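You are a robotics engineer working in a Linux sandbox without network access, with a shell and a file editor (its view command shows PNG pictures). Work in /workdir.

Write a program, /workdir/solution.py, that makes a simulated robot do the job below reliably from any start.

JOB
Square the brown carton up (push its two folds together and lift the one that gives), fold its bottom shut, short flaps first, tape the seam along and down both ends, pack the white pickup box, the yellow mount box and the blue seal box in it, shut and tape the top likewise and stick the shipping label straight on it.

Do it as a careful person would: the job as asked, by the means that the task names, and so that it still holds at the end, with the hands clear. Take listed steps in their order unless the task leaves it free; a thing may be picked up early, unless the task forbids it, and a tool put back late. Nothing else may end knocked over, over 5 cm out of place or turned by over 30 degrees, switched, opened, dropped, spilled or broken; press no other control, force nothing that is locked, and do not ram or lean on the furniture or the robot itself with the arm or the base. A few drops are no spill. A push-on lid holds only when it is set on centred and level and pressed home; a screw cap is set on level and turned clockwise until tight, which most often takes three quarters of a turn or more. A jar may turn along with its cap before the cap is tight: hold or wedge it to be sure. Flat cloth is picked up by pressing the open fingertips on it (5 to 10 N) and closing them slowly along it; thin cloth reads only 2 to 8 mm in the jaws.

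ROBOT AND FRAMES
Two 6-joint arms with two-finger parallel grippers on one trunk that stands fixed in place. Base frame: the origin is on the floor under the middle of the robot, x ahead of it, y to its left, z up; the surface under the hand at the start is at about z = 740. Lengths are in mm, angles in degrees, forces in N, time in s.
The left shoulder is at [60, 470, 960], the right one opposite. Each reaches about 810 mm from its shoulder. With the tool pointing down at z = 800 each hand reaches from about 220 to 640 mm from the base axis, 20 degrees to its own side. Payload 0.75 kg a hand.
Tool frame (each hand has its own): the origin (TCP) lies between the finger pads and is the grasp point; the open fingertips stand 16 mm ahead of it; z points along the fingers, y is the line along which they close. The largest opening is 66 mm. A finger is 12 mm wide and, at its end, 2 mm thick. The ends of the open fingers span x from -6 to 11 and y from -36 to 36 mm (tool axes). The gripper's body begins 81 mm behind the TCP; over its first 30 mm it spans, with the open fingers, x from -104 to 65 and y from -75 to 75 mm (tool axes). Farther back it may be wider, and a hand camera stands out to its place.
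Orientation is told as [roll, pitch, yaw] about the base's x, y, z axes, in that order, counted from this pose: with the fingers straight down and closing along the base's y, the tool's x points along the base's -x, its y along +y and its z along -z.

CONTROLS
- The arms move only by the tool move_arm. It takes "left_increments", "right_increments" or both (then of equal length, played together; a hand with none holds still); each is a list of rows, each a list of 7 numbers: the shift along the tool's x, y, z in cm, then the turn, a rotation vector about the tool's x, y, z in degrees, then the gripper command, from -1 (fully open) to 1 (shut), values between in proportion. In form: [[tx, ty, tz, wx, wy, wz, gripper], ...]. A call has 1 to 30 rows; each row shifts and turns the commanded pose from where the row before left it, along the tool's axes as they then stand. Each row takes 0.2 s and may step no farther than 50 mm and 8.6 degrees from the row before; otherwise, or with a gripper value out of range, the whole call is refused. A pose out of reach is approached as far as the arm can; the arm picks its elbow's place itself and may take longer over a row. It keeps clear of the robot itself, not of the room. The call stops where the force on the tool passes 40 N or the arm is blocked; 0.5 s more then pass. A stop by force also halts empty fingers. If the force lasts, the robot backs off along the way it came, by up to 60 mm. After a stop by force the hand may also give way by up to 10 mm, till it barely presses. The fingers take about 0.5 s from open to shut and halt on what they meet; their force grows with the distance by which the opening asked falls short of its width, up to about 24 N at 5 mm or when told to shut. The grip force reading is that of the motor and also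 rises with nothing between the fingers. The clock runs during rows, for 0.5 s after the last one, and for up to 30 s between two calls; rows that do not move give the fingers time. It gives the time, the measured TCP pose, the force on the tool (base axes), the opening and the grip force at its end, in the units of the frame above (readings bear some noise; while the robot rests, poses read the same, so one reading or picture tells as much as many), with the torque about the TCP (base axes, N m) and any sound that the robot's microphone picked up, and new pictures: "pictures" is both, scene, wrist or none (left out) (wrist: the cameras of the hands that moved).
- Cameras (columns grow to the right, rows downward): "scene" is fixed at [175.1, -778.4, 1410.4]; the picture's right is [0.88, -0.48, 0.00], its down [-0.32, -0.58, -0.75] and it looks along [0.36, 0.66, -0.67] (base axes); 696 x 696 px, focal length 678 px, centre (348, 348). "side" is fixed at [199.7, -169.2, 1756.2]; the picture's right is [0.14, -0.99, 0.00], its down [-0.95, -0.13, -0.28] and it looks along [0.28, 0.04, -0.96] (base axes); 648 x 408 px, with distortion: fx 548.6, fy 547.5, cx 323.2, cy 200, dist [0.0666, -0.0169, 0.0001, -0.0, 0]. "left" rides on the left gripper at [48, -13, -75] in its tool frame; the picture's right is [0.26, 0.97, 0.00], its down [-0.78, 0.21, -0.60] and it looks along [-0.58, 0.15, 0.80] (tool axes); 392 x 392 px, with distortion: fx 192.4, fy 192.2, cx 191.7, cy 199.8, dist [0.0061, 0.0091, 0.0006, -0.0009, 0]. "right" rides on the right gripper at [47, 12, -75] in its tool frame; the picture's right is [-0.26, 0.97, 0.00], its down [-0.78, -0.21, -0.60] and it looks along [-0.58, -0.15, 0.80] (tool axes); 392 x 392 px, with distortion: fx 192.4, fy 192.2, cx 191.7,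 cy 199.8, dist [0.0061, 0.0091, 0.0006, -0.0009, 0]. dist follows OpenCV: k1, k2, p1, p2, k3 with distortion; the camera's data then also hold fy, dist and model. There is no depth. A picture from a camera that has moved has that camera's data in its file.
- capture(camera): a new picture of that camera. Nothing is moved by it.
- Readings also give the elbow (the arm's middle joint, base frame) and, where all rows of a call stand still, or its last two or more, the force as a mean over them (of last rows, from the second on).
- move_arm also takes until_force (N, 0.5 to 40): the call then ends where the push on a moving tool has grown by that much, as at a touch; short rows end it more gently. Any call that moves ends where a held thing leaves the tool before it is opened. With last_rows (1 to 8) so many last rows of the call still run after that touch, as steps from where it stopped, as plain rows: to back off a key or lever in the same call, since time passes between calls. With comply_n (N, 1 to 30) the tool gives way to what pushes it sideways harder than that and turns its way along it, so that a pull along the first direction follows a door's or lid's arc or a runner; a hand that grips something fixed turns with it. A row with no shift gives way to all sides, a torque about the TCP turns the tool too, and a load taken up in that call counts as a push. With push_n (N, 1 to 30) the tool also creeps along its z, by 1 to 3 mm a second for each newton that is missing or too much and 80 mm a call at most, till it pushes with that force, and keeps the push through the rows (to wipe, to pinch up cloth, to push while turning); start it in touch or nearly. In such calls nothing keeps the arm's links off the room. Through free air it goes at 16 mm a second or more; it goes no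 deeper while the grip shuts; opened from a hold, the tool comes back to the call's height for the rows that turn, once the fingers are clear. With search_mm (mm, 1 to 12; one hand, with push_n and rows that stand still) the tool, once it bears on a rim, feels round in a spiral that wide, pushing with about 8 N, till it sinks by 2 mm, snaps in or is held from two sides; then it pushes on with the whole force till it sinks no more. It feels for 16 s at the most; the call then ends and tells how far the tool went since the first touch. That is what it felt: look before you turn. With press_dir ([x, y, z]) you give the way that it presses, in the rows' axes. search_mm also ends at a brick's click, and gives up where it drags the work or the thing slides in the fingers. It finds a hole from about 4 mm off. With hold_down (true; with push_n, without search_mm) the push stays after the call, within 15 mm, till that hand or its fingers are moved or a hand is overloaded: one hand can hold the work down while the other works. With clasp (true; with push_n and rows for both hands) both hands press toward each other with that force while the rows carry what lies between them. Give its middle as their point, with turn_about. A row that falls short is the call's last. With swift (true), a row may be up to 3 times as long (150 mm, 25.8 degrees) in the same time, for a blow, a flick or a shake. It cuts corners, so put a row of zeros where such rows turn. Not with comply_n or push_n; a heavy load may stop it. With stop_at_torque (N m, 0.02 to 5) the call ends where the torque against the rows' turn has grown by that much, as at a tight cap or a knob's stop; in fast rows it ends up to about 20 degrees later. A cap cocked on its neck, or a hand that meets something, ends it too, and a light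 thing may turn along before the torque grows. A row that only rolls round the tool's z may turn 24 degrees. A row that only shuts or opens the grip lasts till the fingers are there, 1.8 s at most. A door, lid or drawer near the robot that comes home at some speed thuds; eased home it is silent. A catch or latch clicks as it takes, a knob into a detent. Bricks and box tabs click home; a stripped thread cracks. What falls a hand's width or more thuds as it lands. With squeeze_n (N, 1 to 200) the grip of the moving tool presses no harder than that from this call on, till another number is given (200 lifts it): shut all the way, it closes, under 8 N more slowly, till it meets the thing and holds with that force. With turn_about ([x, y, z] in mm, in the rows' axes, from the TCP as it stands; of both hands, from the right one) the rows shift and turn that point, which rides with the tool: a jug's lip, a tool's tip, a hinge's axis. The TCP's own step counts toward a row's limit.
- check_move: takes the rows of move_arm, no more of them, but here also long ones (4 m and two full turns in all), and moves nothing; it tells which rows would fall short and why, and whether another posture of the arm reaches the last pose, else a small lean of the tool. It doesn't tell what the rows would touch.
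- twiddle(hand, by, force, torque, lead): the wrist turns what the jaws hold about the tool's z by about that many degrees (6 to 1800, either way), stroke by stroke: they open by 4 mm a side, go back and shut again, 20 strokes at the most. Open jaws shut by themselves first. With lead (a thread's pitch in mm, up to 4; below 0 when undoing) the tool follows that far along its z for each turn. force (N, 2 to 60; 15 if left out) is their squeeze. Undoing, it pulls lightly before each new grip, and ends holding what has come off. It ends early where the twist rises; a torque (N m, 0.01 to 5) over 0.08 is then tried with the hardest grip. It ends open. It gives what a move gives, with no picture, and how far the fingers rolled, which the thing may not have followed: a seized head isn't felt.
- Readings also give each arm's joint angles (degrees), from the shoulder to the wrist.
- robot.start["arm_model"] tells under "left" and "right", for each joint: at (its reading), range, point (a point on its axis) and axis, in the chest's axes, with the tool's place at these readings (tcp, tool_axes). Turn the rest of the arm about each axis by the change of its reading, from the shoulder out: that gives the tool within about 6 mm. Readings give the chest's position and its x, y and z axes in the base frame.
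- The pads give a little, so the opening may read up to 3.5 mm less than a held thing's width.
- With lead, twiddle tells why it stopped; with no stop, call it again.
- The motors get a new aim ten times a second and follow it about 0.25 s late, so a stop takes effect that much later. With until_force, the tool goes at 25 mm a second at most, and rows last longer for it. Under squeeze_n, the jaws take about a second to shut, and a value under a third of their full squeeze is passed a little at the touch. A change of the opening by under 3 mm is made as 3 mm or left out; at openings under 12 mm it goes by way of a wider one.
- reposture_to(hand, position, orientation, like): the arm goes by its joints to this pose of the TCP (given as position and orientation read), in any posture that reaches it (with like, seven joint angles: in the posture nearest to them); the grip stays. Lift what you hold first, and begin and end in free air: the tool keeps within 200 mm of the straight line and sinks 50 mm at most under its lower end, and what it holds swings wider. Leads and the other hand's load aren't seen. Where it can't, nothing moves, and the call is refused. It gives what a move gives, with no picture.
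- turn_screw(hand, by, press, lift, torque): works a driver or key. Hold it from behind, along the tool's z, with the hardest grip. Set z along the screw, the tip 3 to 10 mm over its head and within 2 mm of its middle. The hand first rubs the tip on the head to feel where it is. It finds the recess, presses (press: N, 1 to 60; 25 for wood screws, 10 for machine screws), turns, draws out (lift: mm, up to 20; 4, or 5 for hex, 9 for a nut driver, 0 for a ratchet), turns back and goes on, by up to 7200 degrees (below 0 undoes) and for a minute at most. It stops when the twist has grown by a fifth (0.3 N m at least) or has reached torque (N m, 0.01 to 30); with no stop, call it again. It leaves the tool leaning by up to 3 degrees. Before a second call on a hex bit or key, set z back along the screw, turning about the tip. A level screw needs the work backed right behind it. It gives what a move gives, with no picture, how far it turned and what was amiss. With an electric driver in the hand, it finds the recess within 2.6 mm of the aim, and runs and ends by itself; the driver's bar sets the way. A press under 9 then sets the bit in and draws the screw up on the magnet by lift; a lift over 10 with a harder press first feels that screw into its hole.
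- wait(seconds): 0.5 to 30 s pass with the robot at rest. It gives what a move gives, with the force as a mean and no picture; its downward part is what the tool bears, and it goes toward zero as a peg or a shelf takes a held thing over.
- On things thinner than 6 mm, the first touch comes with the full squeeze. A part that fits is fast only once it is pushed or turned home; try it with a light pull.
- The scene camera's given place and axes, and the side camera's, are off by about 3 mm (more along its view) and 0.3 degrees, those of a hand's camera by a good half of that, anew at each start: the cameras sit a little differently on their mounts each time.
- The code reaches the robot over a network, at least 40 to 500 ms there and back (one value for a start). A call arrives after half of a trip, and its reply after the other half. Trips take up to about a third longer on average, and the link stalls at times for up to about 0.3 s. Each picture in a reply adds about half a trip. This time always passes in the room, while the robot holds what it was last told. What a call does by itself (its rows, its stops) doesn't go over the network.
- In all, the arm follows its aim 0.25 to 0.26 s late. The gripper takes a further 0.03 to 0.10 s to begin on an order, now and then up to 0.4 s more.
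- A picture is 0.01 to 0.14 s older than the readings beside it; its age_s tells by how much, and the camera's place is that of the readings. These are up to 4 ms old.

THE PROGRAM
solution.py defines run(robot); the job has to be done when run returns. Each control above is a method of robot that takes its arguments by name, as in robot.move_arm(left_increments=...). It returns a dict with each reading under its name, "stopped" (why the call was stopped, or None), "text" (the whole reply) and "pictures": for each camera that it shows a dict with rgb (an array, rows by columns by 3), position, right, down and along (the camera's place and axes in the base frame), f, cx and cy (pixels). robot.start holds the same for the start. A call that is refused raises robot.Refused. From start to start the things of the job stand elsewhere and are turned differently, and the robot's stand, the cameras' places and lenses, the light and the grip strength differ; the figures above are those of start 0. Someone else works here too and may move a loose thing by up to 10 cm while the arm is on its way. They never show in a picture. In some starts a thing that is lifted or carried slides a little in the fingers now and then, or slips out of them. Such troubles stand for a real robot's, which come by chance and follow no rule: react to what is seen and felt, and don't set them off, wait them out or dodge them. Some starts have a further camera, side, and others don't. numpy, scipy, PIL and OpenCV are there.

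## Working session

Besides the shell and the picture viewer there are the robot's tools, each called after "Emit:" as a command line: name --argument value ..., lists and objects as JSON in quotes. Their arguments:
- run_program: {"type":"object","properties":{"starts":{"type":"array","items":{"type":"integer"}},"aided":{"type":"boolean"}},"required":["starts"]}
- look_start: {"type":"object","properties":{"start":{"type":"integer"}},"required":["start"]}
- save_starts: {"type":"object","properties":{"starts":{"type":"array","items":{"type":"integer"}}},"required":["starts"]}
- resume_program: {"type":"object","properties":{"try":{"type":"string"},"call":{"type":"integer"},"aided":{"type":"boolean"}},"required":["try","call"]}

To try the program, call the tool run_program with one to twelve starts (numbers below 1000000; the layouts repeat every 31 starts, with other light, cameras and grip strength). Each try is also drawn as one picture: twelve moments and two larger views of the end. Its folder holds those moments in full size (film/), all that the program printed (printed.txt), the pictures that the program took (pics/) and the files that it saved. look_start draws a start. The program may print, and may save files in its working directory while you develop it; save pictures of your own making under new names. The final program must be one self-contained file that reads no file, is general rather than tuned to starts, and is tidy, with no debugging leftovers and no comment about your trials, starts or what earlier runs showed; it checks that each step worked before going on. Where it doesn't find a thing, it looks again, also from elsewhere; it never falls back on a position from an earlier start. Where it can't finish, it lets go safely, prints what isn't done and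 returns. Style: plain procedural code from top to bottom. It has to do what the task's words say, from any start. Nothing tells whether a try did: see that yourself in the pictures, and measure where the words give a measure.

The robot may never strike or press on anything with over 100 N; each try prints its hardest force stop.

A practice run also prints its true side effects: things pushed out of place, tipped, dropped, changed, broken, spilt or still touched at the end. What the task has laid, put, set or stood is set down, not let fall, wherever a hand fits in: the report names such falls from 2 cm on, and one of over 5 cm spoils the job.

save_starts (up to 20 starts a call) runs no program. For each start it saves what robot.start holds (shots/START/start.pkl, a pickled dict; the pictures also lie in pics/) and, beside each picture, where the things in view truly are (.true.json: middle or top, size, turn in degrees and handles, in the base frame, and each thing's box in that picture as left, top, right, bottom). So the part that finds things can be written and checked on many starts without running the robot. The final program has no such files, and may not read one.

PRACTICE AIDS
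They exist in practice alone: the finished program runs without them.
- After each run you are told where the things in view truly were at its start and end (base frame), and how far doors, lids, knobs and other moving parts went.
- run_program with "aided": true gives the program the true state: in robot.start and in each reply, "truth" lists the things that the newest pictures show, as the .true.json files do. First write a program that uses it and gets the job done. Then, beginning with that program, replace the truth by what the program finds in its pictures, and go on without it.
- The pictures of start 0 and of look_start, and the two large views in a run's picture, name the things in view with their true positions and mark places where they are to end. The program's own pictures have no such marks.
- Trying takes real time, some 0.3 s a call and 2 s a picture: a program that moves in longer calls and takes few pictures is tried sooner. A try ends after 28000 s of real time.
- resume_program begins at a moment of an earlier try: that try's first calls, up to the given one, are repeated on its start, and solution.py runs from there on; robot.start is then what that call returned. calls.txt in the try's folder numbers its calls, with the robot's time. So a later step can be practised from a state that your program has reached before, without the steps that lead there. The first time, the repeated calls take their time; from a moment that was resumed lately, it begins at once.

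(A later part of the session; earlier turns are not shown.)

View /tmp/c102.png

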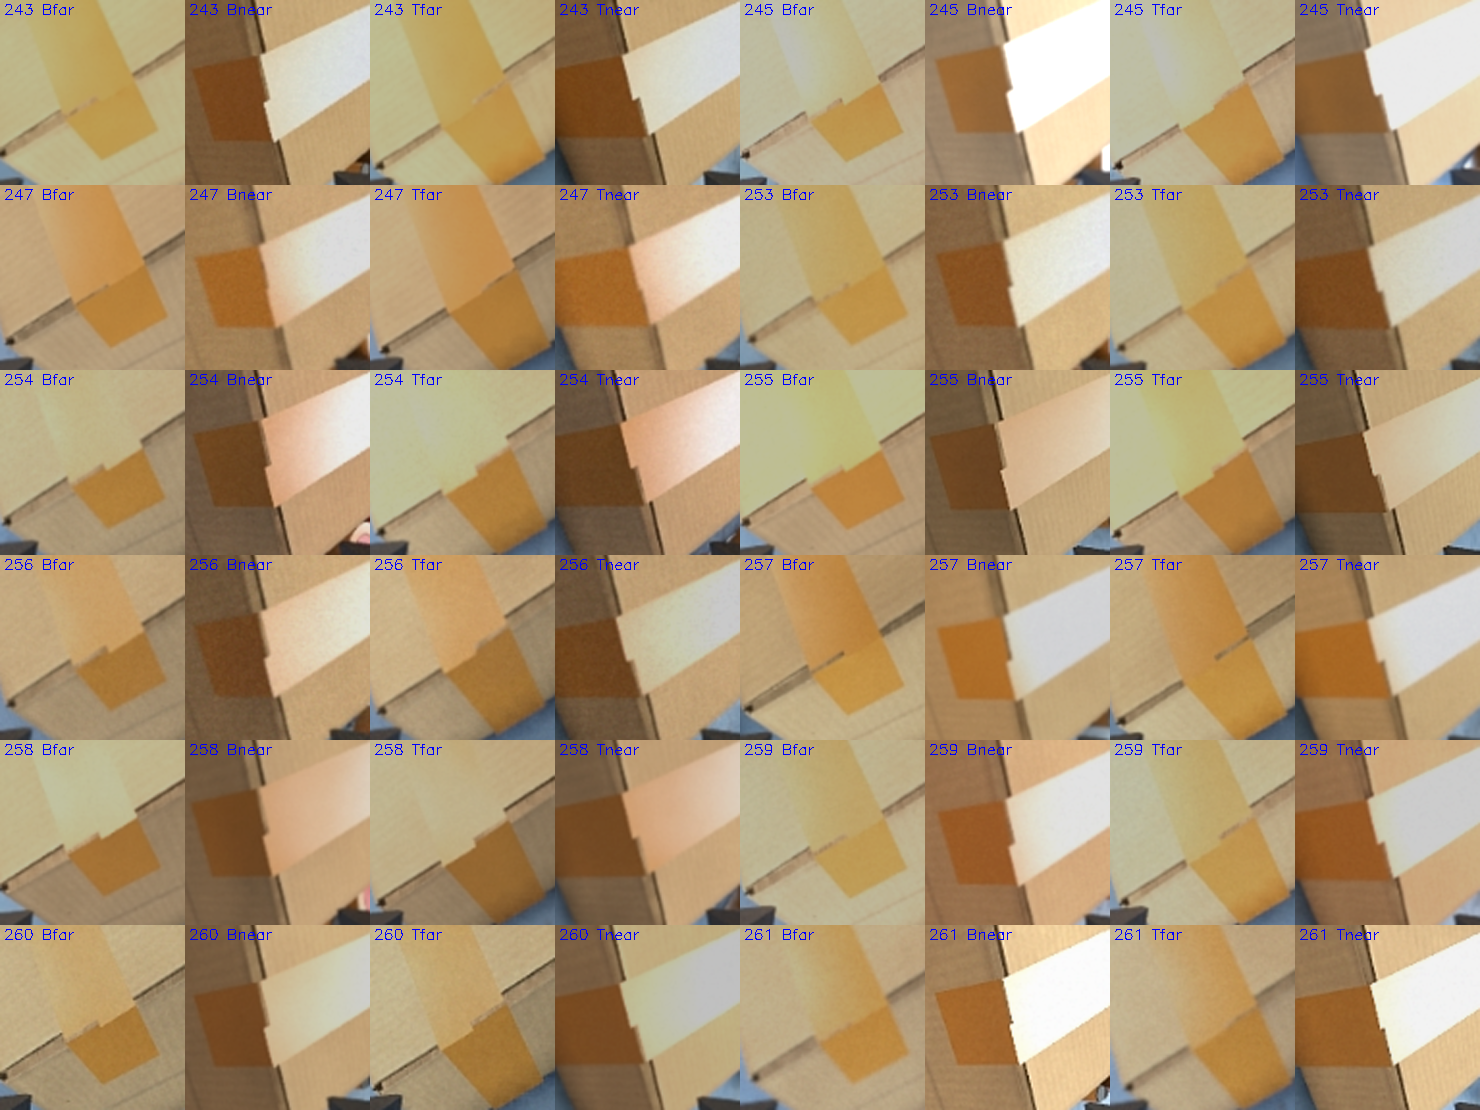

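```bash
cd /workdir; sed -n 1,620p solution.py
```

```text
"""Erects a flat carton, tapes its bottom, packs three boxes, tapes its top and labels it.

Lengths are in mm, angles in degrees and forces in N. Poses are 4x4 matrices in the base frame.
Everything is found with the two hand cameras, after the arms have been calibrated on the flat carton.
"""
import re
from contextlib import suppress
from itertools import product
from types import SimpleNamespace

import cv2
import numpy as np
from scipy.ndimage import gaussian_filter, map_coordinates
from scipy.spatial import cKDTree
from scipy.spatial.transform import Rotation


class Trouble(Exception):
    """A step did not work."""


class Dropped(Trouble):
    """A thing slipped out of the fingers."""


class OutOfSight(Trouble):
    """No camera can be brought to see a place."""


# ---------------------------------------------------------------- geometry

X, Y, Z = np.eye(3)


def sin(angle):
    return np.sin(np.radians(angle))


def cos(angle):
    return np.cos(np.radians(angle))


def wrap(angle, period=360):
    return (angle + period / 2) % period - period / 2


def bearing(vector):
    return np.degrees(np.arctan2(vector[1], vector[0]))


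def norm(vector):
    return float(np.linalg.norm(vector))


def unit(vector):
    return np.asarray(vector, float) / norm(vector)


def rx(angle):
    c, s = cos(angle), sin(angle)
    return np.array([[1, 0, 0], [0, c, -s], [0, s, c]])


def ry(angle):
    c, s = cos(angle), sin(angle)
    return np.array([[c, 0, s], [0, 1, 0], [-s, 0, c]])


def rz(angle):
    c, s = cos(angle), sin(angle)
    return np.array([[c, -s, 0], [s, c, 0], [0, 0, 1]])


def rotation(vector):
    return cv2.Rodrigues(np.radians(np.asarray(vector, float)))[0]


def rotation_vector(matrix):
    return Rotation.from_matrix(matrix).as_rotvec(degrees=True)


def axes(z, y):
    """The orientation with this z axis whose y axis is nearest to y."""
    z = unit(z)
    y = unit(y - z * np.dot(y, z))
    return np.column_stack([np.cross(y, z), y, z])


def pose(position=(0, 0, 0), orientation=np.eye(3)):
    matrix = np.eye(4)
    matrix[:3, :3], matrix[:3, 3] = orientation, position
    return matrix


def turned(orientation, about=(0, 0, 0)):
    return pose(about - orientation @ about, orientation)


def inverse(frame):
    return pose(-frame[:3, :3].T @ frame[:3, 3], frame[:3, :3].T)


def shifted(frame, shift):
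    return pose(frame[:3, 3] + shift, frame[:3, :3])


def apply(frame, points):
    return np.asarray(points, float) @ frame[:3, :3].T + frame[:3, 3]


def blend(a, b, share):
    turn = rotation_vector(a[:3, :3].T @ b[:3, :3])
    return pose(a[:3, 3] + (b[:3, 3] - a[:3, 3]) * share, a[:3, :3] @ rotation(turn * share))


def shares(count):
    return np.arange(1, count + 1) / count


# A solid is a cuboid, given as the pose of its middle and its half sizes.
CORNERS = np.array(list(product((-1, 1), repeat=3)), float)
EDGES = np.array([(a, b) for a in range(8) for b in range(a) if np.abs(CORNERS[a] - CORNERS[b]).sum() == 2])


def cuboid(low, high, frame=np.eye(4)):
    return frame @ pose(np.add(low, high) / 2), np.abs(np.subtract(high, low)) / 2


def placed(frame, solids):
    return [(frame @ middle, half) for middle, half in solids]


def corners(solids):
    return np.array([apply(middle, CORNERS * half) for middle, half in solids])


def wire(solids, spacing):
    """Points along the edges of the solids."""
    return np.vstack([np.linspace(box[a], box[b], int(norm(box[a] - box[b]) / spacing) + 2)
                      for box in corners(solids) for a, b in EDGES])


def gap(points, solids):
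    """The least distance of the points from the solids; below zero where one is inside."""
    least = 999.0
    for middle, half in solids:
        out = np.abs((points - middle[:3, 3]) @ middle[:3, :3]) - half
        least = min(least, (np.linalg.norm(np.maximum(out, 0), axis=1) + np.minimum(out.max(1), 0)).min())
    return least


# ---------------------------------------------------------------- the arms' build

LEFT, RIGHT = SIDES = ("left", "right")
OTHER = {LEFT: RIGHT, RIGHT: LEFT}
SIGN = {LEFT: -1, RIGHT: 1}
SHOULDER = {LEFT: np.array([60.0, 470, 960]), RIGHT: np.array([60.0, -470, 960])}
UPPER_ARM, FOREARM, HAND = np.array([60.0, 0, 300]), 300.0, 199.7
REACH = norm(UPPER_ARM) + FOREARM
LIMITS = np.array([[-175, 175], [-104, 70], [2, 178], [-175, 175], [-105, 126], [-175, 175]], float)
STIFFNESS = np.array([70, 230, 350, 55, 200, 10.0])  # N m per radian
HAND_WEIGHT = np.array([0, 8.5, 7.5, 4, 4, 0])  # the weight at the hand that each joint's motor does not allow for
FRICTION = np.array([0.05, 0.45, 0.25, 0.1, 0.1, 0.1])  # the angle by which each joint trails its aim
TOOL_AXES = np.array([[0, 0, 1.0], [0, 1, 0], [-1, 0, 0]])
DOWN = np.diag([-1.0, 1, -1])
OPEN = 66.0
mounting = {side: np.eye(4) for side in SIDES}  # how far each arm stands off its nominal place

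# Points of the hand, in the tool's frame.
TIP, PAD, TIP_EDGE = np.array([3.5, 0, 16]), np.array([3.5, 0, 10]), np.array([9.5, 0, 16])
HAND_BODY = np.vstack([
    wire([cuboid((-43, -75, -102), (27, 75, -81)), cuboid((36, -24, -95), (62, 24, -68)),
          cuboid((-123, -33, -137), (-60, 33, -93))], 10),
    wire([cuboid((-45, -32, -170), (28, 32, -102)), cuboid((-28, -28, -225), (28, 28, -170))], 28)])
FINGER = np.vstack([np.vstack([np.linspace(tip, (x, y, -50), 10), np.linspace((x, y, -58), (x, y, -74), 3)])
                    for tip, x, y in (((-2.5, 0, 16), -33, 0), ((9.5, 0, 16), 26, 0),
                                      ((-2.5, 2, 16), -33, 27), ((9.5, 2, 16), 26, 27))])


def hand_points(opening):
    finger = FINGER + Y * opening / 2
    return np.vstack([HAND_BODY, finger, finger * (1, -1, 1)])


def chain(side, joints):
    """The tool's pose, and a point on each joint's axis with that axis."""
    s = SIGN[side]
    waist = rz(s * joints[0])
    upper = waist @ ry(joints[1])
    fore = upper @ ry(joints[2] - 90)
    rolled = fore @ rx(s * joints[3])
    bent = rolled @ ry(joints[4])
    elbow = SHOULDER[side] + upper @ UPPER_ARM
    wrist = elbow + FOREARM * fore[:, 0]
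    tool = pose(wrist + HAND * bent[:, 0], bent @ rx(s * joints[5]) @ TOOL_AXES)
    points = np.array([SHOULDER[side], SHOULDER[side], elbow, wrist, wrist, wrist])
    spindles = np.array([s * Z, waist[:, 1], waist[:, 1], s * fore[:, 0], rolled[:, 1], s * bent[:, 0]])
    return mounting[side] @ tool, apply(mounting[side], points), spindles


def tool_pose(side, joints):
    return chain(side, joints)[0]


def joints_for(side, tool, near=None):
    """The joint angles for a tool pose, or None where it is too far away."""
    s, tool = SIGN[side], inverse(mounting[side]) @ tool
    wrist = apply(tool, -HAND * Z) - SHOULDER[side]
    out, span, upper = norm(wrist[:2]), norm(wrist), norm(UPPER_ARM)
    if span > REACH - 0.5:
        return None
    inner = np.degrees(np.arccos(min(1, (upper ** 2 + span ** 2 - FOREARM ** 2) / (2 * upper * span))))
    rise = bearing((out, wrist[2])) + inner
    shoulder = bearing(UPPER_ARM[::2]) - rise
    pitch = -bearing((out - upper * cos(rise), wrist[2] - upper * sin(rise)))
    m = (rz(bearing(wrist)) @ ry(pitch)).T @ tool[:3, :3] @ TOOL_AXES.T
    tilt = np.degrees(np.arccos(np.clip(m[0, 0], -1, 1)))
    roll, spin = bearing((-m[2, 0], m[1, 0])), bearing((m[0, 2], m[0, 1]))
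    both = [np.array([s * bearing(wrist), shoulder, pitch + 90 - shoulder,
                      s * wrap(roll + flip), way * tilt, s * wrap(spin + flip)]) for flip, way in ((0, 1), (180, -1))]
    if near is None:
        return both[0] if abs(both[0][3]) < 125 else both[1]
    return min((near + wrap(joints - near) for joints in both), key=lambda joints: np.abs(joints - near).sum())


def margin(joints):
    """How far the joints are from their limits."""
    return -99.0 if joints is None else np.minimum(joints - LIMITS[:, 0], LIMITS[:, 1] - joints).min()


def aimed(point, z, y, at=TIP):
    """The tool pose with these z and y axes that puts the hand's point `at` on `point`."""
    orientation = axes(z, y)
    return pose(point - orientation @ at, orientation)


def leaning(point, tilt, towards, roll=0, at=TIP):
    """The tool pose that points `tilt` off straight down, at the bearing `towards`, with `at` on `point`."""
    orientation = rz(towards) @ ry(-tilt) @ DOWN @ rz(roll)
    return pose(point - orientation @ at, orientation)


def eased(side, tool, spare=12, most=64):
    """The pose, leant towards the shoulder about the fingertips as far as the reach needs."""
    tip = apply(tool, TIP)
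    hinge = np.cross(unit((tip - SHOULDER[side]) * (1, 1, 0)), Z)
    for angle in range(most):
        leant = turned(rotation(hinge * angle), tip) @ tool
        if norm(apply(inverse(mounting[side]) @ leant, -HAND * Z) - SHOULDER[side]) < REACH - spare:
            return leant
    return tool


# ---------------------------------------------------------------- moving the arms

TABLE = 740.0
FIXTURES = {"stand": cuboid((-420, -700, 735), (178, 700, 835)),
            "table": cuboid((-500, -1500, 640), (1500, 1500, TABLE))}
REST = np.array([5.0, -15, 85, 0, 100, 5])

# What is known of the arms and of the things on the table; run() fills these in.
world = SimpleNamespace(robot=None)
arms = {}
things = {}


def say(text):
    print(text, flush=True)


def take_readings(reply):
    for side, arm in arms.items():
        if side + "_position" in reply:
            turn = Rotation.from_euler("xyz", reply[side + "_orientation"], degrees=True).as_matrix()
            coarse = np.delete(reply[side + "_joint angles"], 2)
            fine = joints_for(side, mounting[side] @ pose(reply[side + "_position"], turn @ DOWN), coarse)
            arm.read = fine if fine is not None and np.abs(fine - coarse).max() < 1.5 else coarse
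            arm.opening = reply[side + "_opening"]
    return reply


def ask(control, **arguments):
    try:
        return take_readings(getattr(world.robot, control)(**arguments))
    except world.robot.Refused as why:
        raise Trouble(str(why)) from None


def check_grips():
    """Fingers that have shut on nothing have lost what they held; it lies about where the hand is."""
    for side, arm in arms.items():
        if arm.opening < arm.least:
            name = arm.held
            if name:
                things[name].frame = on_table(*place_of(tool_now(side) @ arm.hold))
            arm.held, arm.load, arm.least = None, None, -1
            raise Dropped(f"the {name or 'flap'} slipped out of the {side} hand")


def joints_now(side):
    return arms[side].read + arms[side].offset


def joints_aimed(side):
    return arms[side].sent + arms[side].offset


def tool_now(side):
    return tool_pose(side, joints_now(side))


def tool_aimed(side):
    return tool_pose(side, joints_aimed(side))


def posture_for(side, tool, later=()):
    """The posture for a pose, with the wrist turned so that the later poses keep the joints off their limits."""
    def room(joints):
        least = margin(joints)
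        for pose_ahead in later:
            joints = joints_for(side, eased(side, pose_ahead, 2), joints)
            least = min(least, margin(joints))
        return min(least, 25)

    joints = joints_for(side, tool)
    if joints is not None:
        joints = max(joints, wrap(joints * (1, 1, 1, 1, -1, 1) + (0, 0, 0, 180, 0, 180)), key=room)
    if margin(joints) < 0:
        raise Trouble(f"the {side} hand cannot reach {np.round(tool[:3, 3])}")
    return joints


def order_for(side, joints):
    """The pose to tell the robot for these readings of the joints."""
    return inverse(mounting[side]) @ tool_pose(side, joints)


def orders_for(side, poses):
    """What to tell the robot so that the hand goes through the poses, despite its sag and the joints' friction."""
    arm, orders = arms[side], []
    joints, way = arm.sent, arm.way
    for goal in poses:
        before, joints = joints, joints_for(side, eased(side, goal, 2, 15), joints + arm.offset)
        if joints is None or margin(joints - arm.offset) < -1.5:
            raise Trouble(f"the {side} hand cannot reach {np.round(goal[:3, 3])}")
        tool, points, spindles = chain(side, joints)
        torques = HAND_WEIGHT * (np.cross(spindles, apply(tool, -100 * Z) - points) @ Z)
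        if arm.held == GUN:
            torques += GUN_WEIGHT * (np.cross(spindles, apply(tool @ arm.hold, GUN_MIDDLE) - points) @ Z)
        joints = np.clip(joints - arm.offset, *(LIMITS + (0.2, -0.2)).T)
        way = np.clip(way + (joints - before) / 0.2, -1, 1)
        orders.append(order_for(side, joints + np.degrees(torques / 1000 / STIFFNESS) + way * FRICTION))
    return orders, joints, way


def apart(a, b, step, turn):
    return max(norm(b[:3, 3] - a[:3, 3]) / step, norm(rotation_vector(a[:3, :3].T @ b[:3, :3])) / turn)


def divided(stages, step, turn):
    """The stages from the second on, with as many between them as keeps the steps and turns this small."""
    return [{side: blend(a[side], b[side], share) for side in a} for a, b in zip(stages, stages[1:])
            for share in shares(int(max(apart(a[side], b[side], step, turn) for side in a)) + 1)]


def rows_for(side, orders):
    steps = [inverse(a[side]) @ b[side] for a, b in zip(orders, orders[1:])]
    return [[*(step[:3, 3] / 10).tolist(), *rotation_vector(step[:3, :3]).tolist(), 1 - 2 * arms[side].jaws / OPEN]
            for step in steps]


def move(*stages, step=30, turn=7, pause=0, **options):
    """Moves through the stages, each a pose for one hand or both, and gives what was heard on the way."""
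    sides, heard, done, shortfalls = list(stages[0]), "", 0, 0
    path = divided([{side: tool_aimed(side) for side in sides}, *stages], step, turn) + [stages[-1]] * pause
    plans = {side: orders_for(side, [stage[side] for stage in path]) for side in sides}
    orders = [{side: arms[side].told for side in sides}]
    orders += divided(orders + [{side: plans[side][0][k] for side in sides} for k in range(len(path))], 49, 8.4)
    while done < len(orders) - 1:
        part = orders[done:done + 31]
        reply = ask("move_arm", **{side + "_increments": rows_for(side, part) for side in sides}, **options)
        heard += str(reply.get("heard") or "")
        short = [int(re.search(r"\d+", text)[0]) for key, text in reply.items() if "out of reach" in key]
        shortfalls += bool(short)
        if reply["stopped"] or shortfalls > 4:
            stand_still(sides)
            check_grips()
            # Card that only lay between open fingers also counts as a held thing when it leaves them.
            if "held thing" not in (reply["stopped"] or ""):
                raise Trouble(reply["stopped"] or "a hand cannot follow its way")
            rest_of_path = path[min(nearest(path, tool_now) + 1, len(path) - 1):]
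            return heard + move(*rest_of_path, step=step + 1, turn=turn + 0.1, **options)
        if short:
            done += min(short) + nearest(part[min(short):], lambda side: order_for(side, arms[side].read))
            done = min(done + 1, len(orders) - 1)
            for side in sides:
                restate(side, [order[side] for order in orders[:done + 1]])
        else:
            done += len(part) - 1
    for side in sides:
        arm = arms[side]
        arm.told, arm.way = orders[-1][side], plans[side][2]
        arm.sent = joints_for(side, tool_pose(side, plans[side][1]), arm.read)
    check_grips()
    return heard


def nearest(stages, pose_of):
    return int(np.argmin([sum(apart(pose_of(side), stage[side], 10, 3) for side in stage) for stage in stages]))


def stand_still(sides):
    """After a stop, the robot aims at where the hands are."""
    for side in sides:
        arm = arms[side]
        arm.sent, arm.told, arm.way = arm.read.copy(), order_for(side, arm.read), np.zeros(6)


def restate(side, orders=None):
    """Tells the robot the hand's aim outright: the last of the orders, in the posture that they lead to.

    Steps that are added up let the aim wander, and can lose their way where the wrist is straight.
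    """
    arm = arms[side]
    joints = arm.sent
    for order in orders or [arm.told]:
        joints = joints_for(side, eased(side, mounting[side] @ order, 1), joints)
    turn = Rotation.from_matrix(order[:3, :3] @ DOWN).as_euler("xyz", degrees=True)
    try:
        ask("reposture_to", hand=side, position=order[:3, 3].tolist(), orientation=turn.tolist(),
            like=np.insert(joints, 2, 0).tolist())
    except Trouble:
        ask("wait", seconds=0.5)


def settle(goals, within=1.5, tries=2):
    """Takes out the sag and the friction by which the soft arms fall short of their aim."""
    for _ in range(tries):
        better = {}
        for side, goal in goals.items():
            joints = joints_for(side, goal, joints_now(side))
            if norm(goal[:3, 3] - tool_now(side)[:3, 3]) > within and joints is not None:
                better[side] = tool_pose(side, joints_aimed(side) + joints - joints_now(side))
        if better:
            move(better)


def near(goals, within):
    return all(norm(apply(goal, TIP) - apply(tool_now(side), TIP)) < within for side, goal in goals.items())


def go(*stages, **options):
    move(*stages, **options)
    settle(stages[-1])


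def pushing(side, tool, force, at=TIP):
    """The aim that makes the soft arm push with this force at the hand's point `at` when it stands at `tool`."""
    tool = eased(side, tool, 6, 15)
    joints = joints_for(side, tool, joints_aimed(side))
    if joints is None:
        raise Trouble(f"the {side} hand cannot reach {np.round(tool[:3, 3])}")
    _, points, spindles = chain(side, joints)
    torques = np.cross(spindles, apply(tool, at) - points) @ force / 1000
    return tool_pose(side, joints + np.degrees(torques / STIFFNESS))


def jaws(sides, opening, squeeze=200):
    for side in sides:
        arms[side].jaws, arms[side].least = float(np.clip(opening, 0, OPEN)), -1
    move({side: tool_aimed(side) for side in sides}, pause=2, squeeze_n=squeeze)


def grip(sides, width, squeeze=200):
    """Shuts the fingers, and tells whether they hold something about that wide."""
    jaws(sides, 0, squeeze)
    held = all(0.72 * width < arms[side].opening + 1.5 < width + 6 for side in sides)
    for side in sides if held else ():
        arms[side].least = max(arms[side].opening - 8, 0.8)
    return held


def raised(goals, height):
    return {side: shifted(goal, height * Z) for side, goal in goals.items()}


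def withdraw(sides, shift):
    move({side: eased(side, shifted(tool_aimed(side), shift), 2) for side in sides})


def obstacles(but=()):
    known = [solid for name, thing in things.items() if name not in but and thing.frame is not None
             for solid in placed(thing.frame, thing.solids)]
    return known + world.doubtful + [solid for name, solid in FIXTURES.items() if name not in but]


def arm_points(side, joints):
    """Points of the hand with its load, and points along the middle of the arm's links."""
    tool, points, _ = chain(side, joints)
    hand = hand_points(max(arms[side].opening, arms[side].jaws))
    if arms[side].load is not None:
        hand = np.vstack([hand, arms[side].load])
    return apply(tool, hand), np.vstack([np.linspace(points[2], points[3], 12), np.linspace(points[1], points[2], 8)])


def clearance(side, postures, solids, other=None):
    """The least room that the arm has in these postures, from the solids and from the other arm."""
    hand, links = (np.vstack(part) for part in zip(*(arm_points(side, joints) for joints in postures)))
    far_hand, far_links = map(cKDTree, arm_points(OTHER[side], joints_now(OTHER[side]) if other is None else other))
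    room = [gap(hand, solids), gap(links, solids) - 30]
    for tree, points, thickness in ((far_hand, hand, 0), (far_hand, links, 30),
                                    (far_links, hand, 30), (far_links, links, 60)):
        room.append(tree.query(points, distance_upper_bound=thickness + 60)[0].min() - thickness)
    return min(room)


def between(a, b):
    return [a + (b - a) * share for share in shares(int(np.abs(b - a).max() / 4.5) + 1)]


def room_for(stages, but=()):
    """The least room that the arms have in the stages, from their joints' limits and from everything known."""
    solids, least = obstacles(but), 999
    for stage in stages:
        postures = {side: joints_for(side, tool) for side, tool in stage.items()}
        least = min(least, *(4 * (margin(joints) - 3) for joints in postures.values()))
        if least < 0:
            break
        least = min(least, *(clearance(side, [joints], solids, postures.get(OTHER[side], REST))
                             for side, joints in postures.items()))
    return least


def travel(side, goal, want=25):
    """Takes a hand to a pose, or to a posture, by a way that keeps clear of everything known."""
    start, end = joints_aimed(side), goal if goal.ndim == 1 else posture_for(side, goal)
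    solids = obstacles()
    ends = [(tool_pose(side, joints), clearance(side, [joints], solids) - 2) for joints in (start, end)]
    if ends[1][1] < 0:
        raise Trouble(f"the {side} hand has no room where it is to go")
    least = min(5, *(room for _, room in ends)) - 1

    def retreats(joints):
        tool = tool_pose(side, joints)
        back = unit((SHOULDER[side] - tool[:3, 3]) * (1, 1, 0))
        shifts = (60 * Z, 140 * Z, 90 * (back + Z), 200 * back + 130 * Z, 100 * back + 240 * Z, -70 * tool[:3, 2])
        vias = [joints_for(side, eased(side, shifted(tool, shift)), joints) for shift in shifts]
        return [[]] + [[via] for via in vias if margin(via) > 6]

    def grade(a, b):
        """From 0 for the least room that will do to 1 for all that is wanted, which is less near the way's ends."""
        groups = {}
        for joints in between(a, b):
            close = [room for tool, room in ends if apart(tool_pose(side, joints), tool, 70, 25) < 1]
            groups.setdefault(min([want, *close]), []).append(joints)
        return min((clearance(side, group, solids) - least) / (wanted - least) for wanted, group in groups.items())

    routes = [[start, *a, *middle, *b, end] for a in retreats(start) for b in retreats(end) for middle in ([], [REST])]
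    grades, best, most = {}, None, 0
    for route in sorted(routes, key=lambda r: np.abs(np.diff(r, axis=0)).max(1).sum()):
        room = 1
        for a, b in zip(route, route[1:]):
            if room > most:
                key = a.tobytes() + b.tobytes()
                if key not in grades:
                    grades[key] = grade(a, b)
                room = min(room, grades[key])
        if room > most:
            best, most = route, room
    if best is None:
        raise Trouble(f"the {side} hand finds no free way")
    postures = [joints for a, b in zip(best, best[1:]) for joints in between(a, b)]
    move(*({side: tool_pose(side, joints)} for joints in postures), step=46, turn=8.2)
    restate(side)


def rest(*sides):
    for side in sides:
        if np.abs(joints_aimed(side) - REST).max() > 8:
            travel(side, REST)


def bring(stage, *later):
    """Takes both hands to their poses, with the wrists turned as suits the later stages, and the freer hand first."""
    postures = {side: posture_for(side, tool, [ahead[side] for ahead in later]) for side, tool in stage.items()}
    for side in sorted(stage, key=lambda side: -clearance(side, [postures[side]], [])):
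        if clearance(side, [postures[side]], []) < 25:
            rest(OTHER[side])
        travel(side, postures[side])


def wake(robot):
    vars(world).update(robot=robot, packed=[], packing=None, doubtful=[], flaws=[], home_of_gun=None,
                       label="on its feeder")
    things.clear()
    for side in SIDES:
        mounting[side] = np.eye(4)
        arms[side] = SimpleNamespace(offset=np.zeros(6), held=None, load=None, jaws=OPEN, least=-1)
    take_readings(robot.start)
    stand_still(SIDES)
    for side, arm in arms.items():
        arm.lens = arm.mount = inverse(tool_now(side)) @ camera_in(robot.start["pictures"][side])


# ---------------------------------------------------------------- the things' shapes

# The carton's own frame: x along the front wall, y towards the far end, z towards the back wall.
LONG, SHORT, FLAP, CARD = 220.0, 150.0, 75.0, 3.5
HINGE = {"front": 50.5, "right": 47.0, "back": 50.5, "left": 47.0}  # of a wall's flaps, from the wall's middle
OPEN_END, FAR_END = -1, 1  # the end that is being worked on, and the other one
FLAT = 2.0


def carton_shape(skew=90.0, flaps=None):
    """Walls and flaps, from the angle between the walls and the angle of each bent flap, keyed by wall and end."""
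    across = SHORT * np.array([cos(skew), 0, sin(skew)])
    corner = -(across + LONG * X) / 2
    walls = {"front": (pose(corner), LONG), "right": (pose(corner + LONG * X, ry(-skew)), SHORT),
             "back": (pose(-corner, ry(180)), LONG), "left": (pose(corner + across, ry(180 - skew)), SHORT)}
    solids = []
```

```bash
cd /workdir; sed -n 620,1165p solution.py
```

```text
    solids = []
    for name, (frame, length) in walls.items():
        solids.append(cuboid((0, -HINGE[name], -CARD), (length, HINGE[name], 0), frame))
        for end in (OPEN_END, FAR_END):
            hinge = pose(end * HINGE[name] * Y, rx(end * (flaps or {}).get((name, end), 0)))
            solids.append(cuboid((3, 0, -CARD), (length - 3, end * FLAP, 0), frame @ hinge))
    return solids


def disc(centre, radius, low, high, slices=8):
    half = radius * np.array([cos(90 / slices), sin(90 / slices)])
    return [cuboid((*-half, low), (*half, high), pose((*centre, 0), rz(180 * k / slices))) for k in range(slices)]


def standing(size):
    return [cuboid((-size[0] / 2, -size[1] / 2, 0), (size[0] / 2, size[1] / 2, size[2]))]


def on_table(x, y, yaw):
    return pose((x, y, TABLE), rz(yaw))


def place_of(frame):
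    return np.array([*frame[:2, 3], bearing(frame[:2, 0])])


def carton_frame(place, upright, solids):
    """The frame of a carton that lies on its front wall, or stands on its far end, at this x, y and yaw."""
    attitude = pose(orientation=rx(-90 * upright))
    return on_table(*place) @ shifted(attitude, -corners(placed(attitude, solids))[..., 2].min() * Z)


def set_carton(place=None):
    carton = things[CARTON]
    carton.solids = carton_shape(carton.skew, carton.flaps)
    carton.frame = carton_frame(place_of(carton.frame) if place is None else place, carton.upright, carton.solids)


def carton_state(**changes):
    carton = things[CARTON]
    now = {"place": place_of(carton.frame), "upright": carton.upright, "skew": carton.skew, "flaps": dict(carton.flaps)}
    return SimpleNamespace(**{**now, **changes})


def solids_of(state):
    solids = carton_shape(state.skew, state.flaps)
    return placed(carton_frame(state.place, state.upright, solids), solids)


def foresee(*changes):
    """Notes the states in which the next action may leave the carton, besides the one that it is in."""
    things[CARTON].others = [carton_state(**change) for change in ({}, *changes)]


def foresee_flaps(*bends):
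    foresee(*({"flaps": {**things[CARTON].flaps, **flaps}} for flaps in bends))


def is_shut(end):
    return things[CARTON].flaps.get(("front", end), 0) > 75


# All other things have their frame on the table, under their middle.
CARTON, GUN, FEEDER, LEAFLET = "brown carton", "tape gun", "label feeder", "leaflet"
BOXES = {"white box": (110, 40, 34), "yellow box": (85, 46, 40), "blue box": (56, 56, 30)}
FLAT_SHAPE = placed(pose((CARD + SHORT * sin(FLAT) / 2) * Z), carton_shape(FLAT))

LABEL = cuboid((-57, -38, 74.5), (57, 38, 75))
GUN_RED = disc((37, 7.5), 37.8, 52.5, 53.5) + [cuboid((-151, -31.5, 15), (-21.5, -9, 42))]
GUN_WEIGHT, GUN_MIDDLE = 4.2, np.array([25, -5, 29])
ROLLER, ROLLER_RADIUS = np.array([141.5, -50.5, 29]), 12.0
SHAPES = {
    GUN: [*disc((37, 7.5), 55, 0, 58, 4), cuboid((-153, -31, 14), (-22, -9, 44)), cuboid((-45, -40, 0), (125, 0, 4)),
          cuboid((90, -45, 0), (135, -20, 56)), *disc(ROLLER[:2], ROLLER_RADIUS, 0, 56, 2)],
    FEEDER: [cuboid((-33, -60, 0), (85, 60, 75)), cuboid((-57, -38, 0), (57, 38, 75))],
    LEAFLET: [cuboid((0, -212, 0), (110, 212, 325), pose(orientation=ry(35))), cuboid((0, -212, 0), (195, 212, 20))],
    **{name: standing(size) for name, size in BOXES.items()}}


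# ---------------------------------------------------------------- seeing

FINGER_SECTIONS = (17, (-7, 11), 4), (-20, (-21, 20), 20), (-50, (-34, 31), 28), (-62, (-30, 30), 28)
FINGER_SHADE = np.array([(x, y, z) for z, xs, thickness in FINGER_SECTIONS for x in xs for y in (-1, thickness)], float)


def camera_in(picture):
    return pose(picture["position"], np.column_stack([picture[axis] for axis in ("right", "down", "along")]))


def camera_of(view):
    return tool_pose(view.side, view.read + arms[view.side].offset) @ arms[view.side].mount


def project(view, camera, points):
    """Column and row of the points in the view's picture, and their depth."""
    local = (points - camera[:3, 3]) @ camera[:3, :3]
    return local[..., :2] / np.maximum(local[..., 2:], 1) * view.focal + view.centre, local[..., 2]


def paint(view, camera, bodies, scale=1):
    """Where the view shows the convex bodies, each given by its corners."""
    image = np.zeros(np.multiply(view.rgb.shape[:2], scale), np.uint8)
    for body in bodies:
        pixels, depth = project(view, camera, body)
        if (depth > 6).sum() > 2:
            pixels = np.clip((pixels[depth > 6] + 0.5) * scale - 0.5, -3000, 3000)
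            cv2.fillConvexPoly(image, cv2.convexHull(np.round(pixels * 8).astype(np.int32)), 1, shift=3)
    return image


def sample(image, pixels, order=1, outside=0):
    return map_coordinates(image, np.moveaxis(pixels, -1, 0)[::-1], order=order, cval=outside)


def snapshot(side):
    picture = ask("capture", camera=side)["pictures"][side]
    arm, other = arms[side], OTHER[side]
    read = joints_for(side, mounting[side] @ camera_in(picture) @ inverse(arm.lens), arm.read)
    view = SimpleNamespace(side=side, read=arm.read.copy() if read is None else read,
                           focal=np.array([picture["f"], picture.get("fy", picture["f"])]),
                           centre=np.array([picture["cx"], picture["cy"]]) - 0.5)
    matrix = np.vstack([np.column_stack([np.diag(view.focal), view.centre]), Z])
    distortion = np.asarray(picture.get("dist", np.zeros(5)), float)
    view.rgb = cv2.undistort(np.ascontiguousarray(picture["rgb"]), matrix, distortion)
    view.opening, view.other = arm.opening, (arms[other].read.copy(), arms[other].opening)
    return develop(view)


def develop(view):
    """Marks what the robot hides in the view, and gives its colours as logarithms of their ratio to the table's."""
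    other = OTHER[view.side]
    tool, points, _ = chain(other, view.other[0] + arms[other].offset)
    limbs = [point + 28 * CORNERS for link in (1, 2) for point in np.linspace(points[link], points[link + 1], 8)]
    stand = corners([cuboid((60, y, 790), (170, y + 100, 825)) for y in range(-600, 600, 100)])
    hidden = paint(view, camera_of(view), [apply(tool, hand_points(view.other[1])), *limbs, *stand])
    finger = FINGER_SHADE + Y * view.opening / 2
    hidden |= paint(view, arms[view.side].lens, [finger, finger * (1, -1, 1)])
    view.hidden = cv2.dilate(hidden | (view.rgb.max(2) == 0).astype(np.uint8), np.ones((9, 9), np.uint8))
    view.hidden[:3] = view.hidden[-3:] = view.hidden[:, :3] = view.hidden[:, -3:] = 1
    view.colour = gaussian_filter(view.rgb.astype(np.float32), (0.6, 0.6, 0))
    bluish = (brown(view) < -0.6) & (view.hidden == 0)
    table = np.median(view.colour[bluish], axis=0) if bluish.sum() > 1500 else np.array([105, 135, 175])
    view.red, view.green, view.blue = np.moveaxis(np.log((view.colour + 20) / (table + 20)).astype(np.float32), 2, 0)
    return view


def brown(view):
    red, green, blue = np.moveaxis(view.colour, 2, 0)
    return (red - blue) / (red + green + blue + 150) / 0.12


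def unprinted(score):
    return cv2.morphologyEx(score, cv2.MORPH_CLOSE, cv2.getStructuringElement(cv2.MORPH_ELLIPSE, (5, 5)))


def white(view):
    return unprinted(np.minimum(view.red / 0.55, (view.blue + 0.15) / 0.3))


def yellow(view):
    red, green, blue = np.moveaxis(view.colour, 2, 0)
    bleached = np.minimum((green - blue - 10) / 20, (green - red + 20) / 10)
    return unprinted(np.maximum((2.2 * view.green - 1.2 * view.red - view.blue) / 0.25, np.minimum(bleached, 1.2)))


def blue(view):
    bleached = np.minimum((view.green - view.red - 0.03) / 0.12, (view.colour[..., 2] - 225) / 12)
    return unprinted(np.maximum((1.7 * view.blue - 0.7 * view.red) / 0.25, np.minimum(bleached, 1.2)))


def red(view):
    return (view.red + view.blue - 2 * view.green - 0.15) / 0.4


def tabletop(view):
    return np.minimum((0.22 - np.abs(view.red - view.blue)) / 0.08, (view.green + 0.6) / 0.1)


def gaze(target, tilt, towards, roll, distance, high=15):
    """The tool pose that has the target this high over the fingers, in the part of the picture that they leave free."""
    return leaning(target, tilt, towards, roll, at=np.array([high, 0, distance]))


def view_from(side, goal):
    travel(side, goal)
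    return snapshot(side)


def outline(view, camera, boxes, spacing=5):
    """Points on the outline that the boxes have in the view, as weights on their corners, and the outward normals."""
    first, second = ((np.arange(len(boxes))[:, None] * 8 + end).ravel() for end in EDGES.T)
    ends = boxes.reshape(-1, 3)
    counts = (np.linalg.norm(ends[first] - ends[second], axis=1) / spacing).astype(int)
    share = np.concatenate([(np.arange(count) + 0.5) / max(count, 1) for count in counts])[:, None]
    first, second = np.repeat(first, counts), np.repeat(second, counts)
    points = ends[first] * (1 - share) + ends[second] * share
    pixels, depth = project(view, camera, points)
    along = project(view, camera, points + (ends[second] - ends[first]) * 0.01)[0] - pixels
    normals = along[:, ::-1] * (1, -1) / (np.linalg.norm(along, axis=1, keepdims=True) + 1e-9)
    filled = paint(view, camera, boxes, 2)
    ahead, behind = (sum(sample(filled, (pixels + way * step * normals) * 2 + 0.5, 0, 1) for step in (0.9, 4)) > 0
                     for way in (1, -1))
    keep = (ahead != behind) & (depth > 20) & (sample(view.hidden, pixels, 0, 1) == 0)
    return (first[keep], second[keep], share[keep]), (normals * np.where(ahead, -1, 1)[:, None])[keep]


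def spots_on(boxes, weights):
    first, second, share = weights
    ends = boxes.reshape(-1, 3)
    return ends[first] * (1 - share) + ends[second] * share


def edges_near(view, score, pixels, normals, reach):
    """The place along each normal where the score falls most steeply, and whether there is such an edge."""
    steps = np.arange(-reach - 1.5, reach + 1.51, 0.5)
    lines = pixels[:, None] + steps[:, None] * normals[:, None]
    fall = gaussian_filter(-2 * np.gradient(sample(score, lines), axis=1), (0, 1))
    fall *= sample(view.hidden, lines, 0, 1) == 0
    before, at, after = fall[:, 1:-3], fall[:, 2:-2], fall[:, 3:-1]
    peak = np.pad((at >= before) & (at > after) & (after != 0) & (before != 0), ((0, 0), (2, 2)))
    best = np.clip((fall * peak * (1 - 0.3 * np.abs(steps) / reach)).argmax(1), 1, len(steps) - 2)
    before, at, after = (fall[np.arange(len(best)), best + k] for k in (-1, 0, 1))
    offset = steps[best] + 0.25 * (before - after) / np.minimum(before - 2 * at + after, -1e-6)
    return pixels + offset[:, None] * normals, peak[np.arange(len(best)), best] & (at > 0.15)


def fit(views, tint, scene, guess, spread, reaches=(14, 8, 4, 2.5)):
    """Fits the outline of a model to the edges of a tint in the views.

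    scene(values) gives the cameras and the corners of the model's solids. The result is the fitted values,
    the share of the outline that lies on an edge, and the number of outline points that were in sight.
    """
    scores = [tint(view) for view in views]
    values = guess = np.array(guess, float)

    def misses(trial):
        cameras, boxes = scene(trial)
        return np.concatenate([((project(view, camera, spots_on(boxes, weights))[0] - edge) * normals).sum(1)[found]
                               for view, camera, (weights, normals, edge, found) in zip(views, cameras, matches)])

    for reach in reaches:
        cameras, boxes = scene(values)
        matches = []
        for view, camera, score in zip(views, cameras, scores):
            weights, normals = outline(view, camera, boxes)
            pixels = project(view, camera, spots_on(boxes, weights))[0]
            matches.append((weights, normals, *edges_near(view, score, pixels, normals, reach)))
        miss = misses(values)
        # The last unknown is the width by which blur and dark cut edges make every outline look smaller.
        slopes = np.column_stack([(misses(values + nudge) - miss) * 1000 for nudge in np.diag(spread) / 1000]
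                                 + [np.full(len(miss), 0.3)])
        prior, step = np.append((values - guess) / spread, 0), np.zeros(len(values) + 1)
        for width in np.geomspace(reach, max(0.7, reach / 6), 6):
            weighted = slopes.T / (1 + ((miss + slopes @ step) / width) ** 2) / (1 + width ** 2)
            step = -np.linalg.solve(weighted @ slopes + np.eye(len(step)), weighted @ miss + prior)
        values = values + step[:-1] * spread
    in_sight = sum(len(normals) for _, normals, _, _ in matches)
    return values, (np.abs(miss + slopes @ step) < 1.3).sum() / max(in_sight, 1), in_sight


def fit_shape(views, tint, shape, guess, spread, **options):
    """As fit, for a shape(values) that gives solids in the base frame."""
    cameras = [camera_of(view) for view in views]
    return fit(views, tint, lambda values: (cameras, corners(shape(values))), guess, spread, **options)


def from_above(views, tint, height, area, cell):
    """How much of the tint the views show in each cell of a level plane; area is its least and greatest x and y."""
    xs, ys = (np.arange(low, high, cell) for low, high in np.transpose(area))
    points = np.dstack([*np.meshgrid(xs, ys, indexing="ij"), np.full((len(xs), len(ys)), height)])
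    total, weight = np.zeros((2, len(xs), len(ys)))
    for view in views:
        camera = camera_of(view)
        pixels, depth = project(view, camera, points)
        steep = ((camera[2, 3] - height) / np.linalg.norm(points - camera[:3, 3], axis=2)) ** 3
        seen = steep * (depth > 20) * (sample(view.hidden, pixels, 0, 1) == 0)
        total += seen * sample(np.clip(tint(view), 0, 1), pixels)
        weight += seen
    return total / (weight + 0.05), points


def best_place(evidence, points, stencil, radius, yaws):
    """The x, y and yaw at which a stencil agrees best with a map of evidence, and how well."""
    cell = points[1, 0, 0] - points[0, 0, 0]
    ticks = np.arange(-int(radius / cell), int(radius / cell) + 1) * cell
    grid = np.dstack(np.meshgrid(ticks, ticks, indexing="ij"))
    found = []
    for yaw in yaws:
        inside, around = stencil(*np.moveaxis(grid @ rz(yaw)[:2, :2], 2, 0))
        kernel = (inside / inside.sum() - around / around.sum()).astype(np.float32)
        agreement = cv2.filter2D(evidence.astype(np.float32), -1, kernel, borderType=cv2.BORDER_CONSTANT)
        cell_of_best = np.unravel_index(agreement.argmax(), agreement.shape)
        found.append((agreement[cell_of_best], (*points[cell_of_best][:2], yaw)))
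    merit, place = max(found)
    return np.array(place), merit


def oblong(length, width, rim):
    def stencil(x, y):
        out = np.maximum(np.abs(x) - length / 2, np.abs(y) - width / 2)
        return out < 0, (out >= 0) & (out < rim)
    return stencil


# ---------------------------------------------------------------- finding the things

WORKSPACE = (130, -720), (800, 640)
UNSEEN = [cuboid((0, -900, 700), (900, 900, 830)), cuboid((590, -900, 700), (900, 900, 1010))]


def gun_stencil(x, y):
    out = np.minimum(np.hypot(x - 37, y - 7.5) - 38, np.maximum(np.abs(x + 86) - 65, np.abs(y + 20) - 12))
    return out < 0, (out >= 0) & (out < 14)


def leaflet_stencil(x, y):
    inside = (np.abs(x - 30) < 30) & (np.abs(y) < 210)
    return inside, (np.abs(x - 15) < 45) & (np.abs(y) < 240) & ~inside


def box_look(name, tint):
    """The sides of a box may lie in deep shadow, so that only its top has the tint."""
    length, width, height = BOXES[name]
    top = cuboid((-length / 2, -width / 2, height - 0.5), (length / 2, width / 2, height))
    return tint, height, oblong(length, width, 12), [[top], SHAPES[name]], range(-90, 90, 6)


# Of each thing: its tint, the height and the stencil of that tint from above, the tinted shapes and its turns.
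LOOKS = {FEEDER: (white, 75, oblong(114, 76, 14), [[LABEL]], range(-90, 90, 5)),
         GUN: (red, 48, gun_stencil, [GUN_RED], range(-180, 180, 4)),
         **{name: box_look(name, tint) for name, tint in zip(BOXES, (white, yellow, blue))}}


def footprint(frame, solids):
    return cv2.convexHull(corners(placed(frame, solids)).reshape(-1, 3)[:, :2].astype(np.float32))[:, 0]


def blot(evidence, points, but=()):
    """The evidence without the cells on which known things stand."""
    evidence, cell = evidence.copy(), points[1, 0, 0] - points[0, 0, 0]
    for name, thing in things.items():
        if name not in but and thing.frame is not None:
            for part in [thing.solids] if name == CARTON else ([solid] for solid in thing.solids):
                cells = (footprint(thing.frame, part) - points[0, 0, :2]) / cell
                cv2.fillConvexPoly(evidence, np.round(cells[:, ::-1]).astype(np.int32), 0)
    return evidence


def locate(name, views, area=WORKSPACE, least_support=0.55):
    """The frame of a thing that the views show within the area, or None."""
    tint, height, stencil, shapes, yaws = LOOKS[name]
    evidence, points = from_above(views, tint, TABLE + height, area, 3)
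    in_reach = np.min([np.linalg.norm((points - shoulder)[..., :2], axis=2) for shoulder in SHOULDER.values()], 0) < 720
    evidence, found = blot(evidence * in_reach, points, [name]), []

    def with_stickers(view):
        return np.maximum(tint(view), white(view)) if name in BOXES else tint(view)

    def shape(values):
        return placed(shifted(on_table(*values[:3]), values[3] * Z), solids)

    for _ in range(3):
        guess, merit = best_place(evidence, points, stencil, 175 if name == GUN else 80, yaws)
        evidence = evidence * (np.linalg.norm(points[..., :2] - guess[:2], axis=2) > 45)
        for turn, solids in product((0, -14, 14), shapes) if merit > 0.25 else ():
            values, support, in_sight = fit_shape(views, with_stickers, shape, [*guess + (0, 0, turn), 0],
                                                  np.array([5, 5, 5, 2]), reaches=(8, 5, 3, 2.5))
            if support >= least_support and in_sight > 25:
                found.append((merit + support, *values[:3]))
            if support > 0.85:
                break
    return on_table(*max(found)[1:]) if found else None


def look_at(side, target, tilt, towards, distance, high=15):
    """A view of the target from about that direction and distance, in the handiest posture that has room."""
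    solids, choice = obstacles(), []
    for lean, turn, roll, back in product((0, 12, -12, 25), (0, 25, -25), range(-135, 181, 45), (0, 50)):
        joints = joints_for(side, gaze(target, tilt + lean, towards + turn, roll, distance + back, high))
        if margin(joints) > 6 and joints[2] > 15:
            cost = abs(lean) + abs(turn) * sin(abs(tilt)) + back / 4 + np.abs(joints - joints_aimed(side)).max() / 12
            choice.append((cost, joints))
    for _, joints in sorted(choice, key=lambda entry: entry[0]):
        if clearance(side, [joints], solids) > 30:
            return view_from(side, joints)
    raise OutOfSight(f"the {side} hand finds no place to look from")


def side_of(point):
    return LEFT if point[1] > 0 else RIGHT


def sweep(side, spots):
    rest(OTHER[side])
    views = []
    for x, y, tilt, roll in spots:
        goal = gaze(np.array([x, -SIGN[side] * y, TABLE]), tilt, 0, SIGN[side] * roll, 350)
        if room_for([{side: goal}]) > 15:
            views.append(view_from(side, goal))
    return views


def survey():
    """Views of the whole table within reach."""
    spots = (240, 520, -10, 0), (420, 500, 8, 20), (620, 380, 25, 0), (460, 150, 15, 0), (250, 220, -8, -20)
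    return sweep(LEFT, spots) + sweep(RIGHT, spots)


def second_survey():
    """Views of the table from elsewhere."""
    spots = (330, 600, 0, 80), (560, 520, 20, -70), (330, 380, 0, -80), (560, 220, 22, 60), (330, 90, 5, 70)
    return sweep(RIGHT, spots) + sweep(LEFT, spots)


def calibration_views(side, target, count=7):
    """Views of the target from postures that differ as much as they can."""
    rest(OTHER[side])
    solids, choice = obstacles(), []
    for tilt, turn, roll, distance in product((5, 25, 45), range(-60, 61, 30), range(-135, 181, 45), (190, 280)):
        joints = joints_for(side, gaze(target, tilt, bearing(target - SHOULDER[side]) + turn, roll, distance))
        if margin(joints) > 12 and joints[2] > 25 and joints[4] > 20 and clearance(side, [joints], solids) > 50:
            choice.append(joints)
    weight, chosen = np.array([3, 3, 2, 1.2, 1.2, 0.6]), [np.median(choice, axis=0)]
    for _ in range(count):
        chosen.append(max(choice, key=lambda joints: min(norm((joints - other) * weight) for other in chosen)))
    return [view_from(side, joints) for joints in sorted(chosen[1:], key=lambda joints: joints[5])]


def spot_flat_carton(views):
    evidence, points = from_above(views, lambda view: 2 * brown(view) - 0.5, TABLE + 8, WORKSPACE, 8)
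    stencil = oblong(LONG + SHORT, 2 * (HINGE["front"] + FLAP), 40)
    place, merit = best_place(evidence, points, stencil, 290, range(-180, 0, 4))
    return place if merit > 0.35 else None


def calibrate(views, place):
    """Finds the errors of the joints' readings and of the cameras' and arms' mounts from the flat carton's outline."""
    boxes = corners(FLAT_SHAPE)

    def scene(values):
        for side, own in zip(SIDES, values[3:].reshape(2, -1)):
            arms[side].offset, arms[side].mount = own[:6], arms[side].lens @ pose(own[6:9], rotation(own[9:12]))
            mounting[side] = pose(own[12:15]) @ turned(rotation([*own[15:], 0]), SHOULDER[side])
        return [camera_of(view) for view in views], apply(on_table(*values[:3]), boxes)

    spread = np.array([25, 25, 6] + 2 * ([4] * 6 + [1.5] * 3 + [0.2] * 3 + [2.5] * 3 + [0.4] * 2))
    values, support, _ = fit(views, brown, scene, [*place] + [0] * 34, spread, reaches=(30, 20, 12, 6, 3, 2.5))
    scene(values)
    return values[:3], support


def slot_first(views, place):
    """The flat carton's place, turned so that the slots of its upper layer lie on the side of its negative x."""
    def dark(x):
        slots = apply(on_table(*place), [(x, y, 3 * CARD) for y in (-105, -90, -75, 75, 90, 105)])
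        shades = []
        for view in views:
            pixels = project(view, camera_of(view), slots)[0]
            shades += list(sample(view.red, pixels)[sample(view.hidden, pixels, 0, 1) == 0])
        return -np.median(shades)
    return place if dark((SHORT - LONG) / 2) > dark((LONG - SHORT) / 2) else place + (0, 0, 180)


def find_table(views):
    """Notes the outline of the table's top, and the leaflet that stands on it."""
    evidence, points = from_above(views, tabletop, TABLE, ((100, -800), (880, 800)), 5)
    top = cv2.morphologyEx((evidence > 0.5).astype(np.uint8), cv2.MORPH_OPEN, np.ones((5, 5), np.uint8))
    _, parts, sizes, _ = cv2.connectedComponentsWithStats(top)
    top = np.isin(parts, 1 + np.flatnonzero(sizes[1:, cv2.CC_STAT_AREA] > 1500))
    world.table = cv2.convexHull(points[top][:, :2].astype(np.float32))
    covered = np.zeros(top.shape)
    cv2.fillConvexPoly(covered, cv2.convexHull(np.argwhere(top)[:, ::-1].astype(np.int32)), 1)
    place, merit = best_place(blot(covered * (1 - evidence), points), points, leaflet_stencil, 250, range(-40, 41, 2))
    if merit > 0.6:
        things[LEAFLET] = SimpleNamespace(frame=on_table(*place), solids=SHAPES[LEAFLET])


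def inside_table(point):
    return cv2.pointPolygonTest(world.table, (float(point[0]), float(point[1])), True)


def find_things():
    things.clear()
    for side, arm in arms.items():
        arm.offset, arm.mount, mounting[side] = np.zeros(6), arm.lens, np.eye(4)
    things["unseen"] = SimpleNamespace(frame=np.eye(4), solids=UNSEEN)
    views = survey()
    if spot_flat_carton(views) is None:
        views += second_survey()
    place = spot_flat_carton(views)
    if place is None:
        raise Trouble("the flat carton is not in sight")
    for side in (RIGHT, LEFT):
        views += calibration_views(side, np.array([*place[:2], TABLE]))
    place, support = calibrate(views, place)
    if support < 0.85:
        raise Trouble("the views of the flat carton do not agree")
    views = [develop(view) for view in views]
    del things["unseen"]
    things[CARTON] = SimpleNamespace(upright=False, skew=FLAT, flaps={}, others=[])
    set_carton(slot_first(views, place))
    for name in LOOKS:
        things[name] = SimpleNamespace(frame=None, solids=SHAPES[name])
    for name in (FEEDER, GUN):
        things[name].frame = locate(name, views, least_support=0.3)
    find_table(views)
    for name in BOXES:
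        things[name].frame = locate(name, views, least_support=0.15)
    for name in LOOKS:
        if things[name].frame is None:
            search(name)
    for name in BOXES:
        side = side_of(things[name].frame[:2, 3])
        rest(OTHER[side])
        inspect(name, side)


def search(name):
    views = []
    for look in (second_survey, survey):
        views += look()
        frame = locate(name, views, least_support=0.15 if name in BOXES else 0.3)
        if frame is not None:
            things[name].frame = frame
            return
    raise Trouble(f"the {name} is not in sight")


def inspect(name, side):
    """Looks at a thing from just above, or from elsewhere if glare hides it, and follows it up if it has been moved."""
    thing, ways = things[name], ((5, 0, 0), (30, 0, 60), (28, 80, 40), (28, -80, 40), (-15, 0, 80))
    distance = 190 if name == GUN else 120
    for attempt, (tilt, turn, back) in enumerate(2 * ways):
        if attempt == len(ways):
            search(name)
        for _ in range(3):
            middle, frame = apply(thing.frame, LOOKS[name][1] * Z), None
            with suppress(OutOfSight):
                view = look_at(side, middle, tilt, bearing(middle - SHOULDER[side]) + turn, distance + back)
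                frame = locate(name, [view], (middle[:2] - 290, middle[:2] + 290))
            if frame is None:
                break
            thing.frame = frame
            if norm(frame[:2, 3] - middle[:2]) < 25:
                return
    raise Trouble(f"the {name} is not clearly seen")
```

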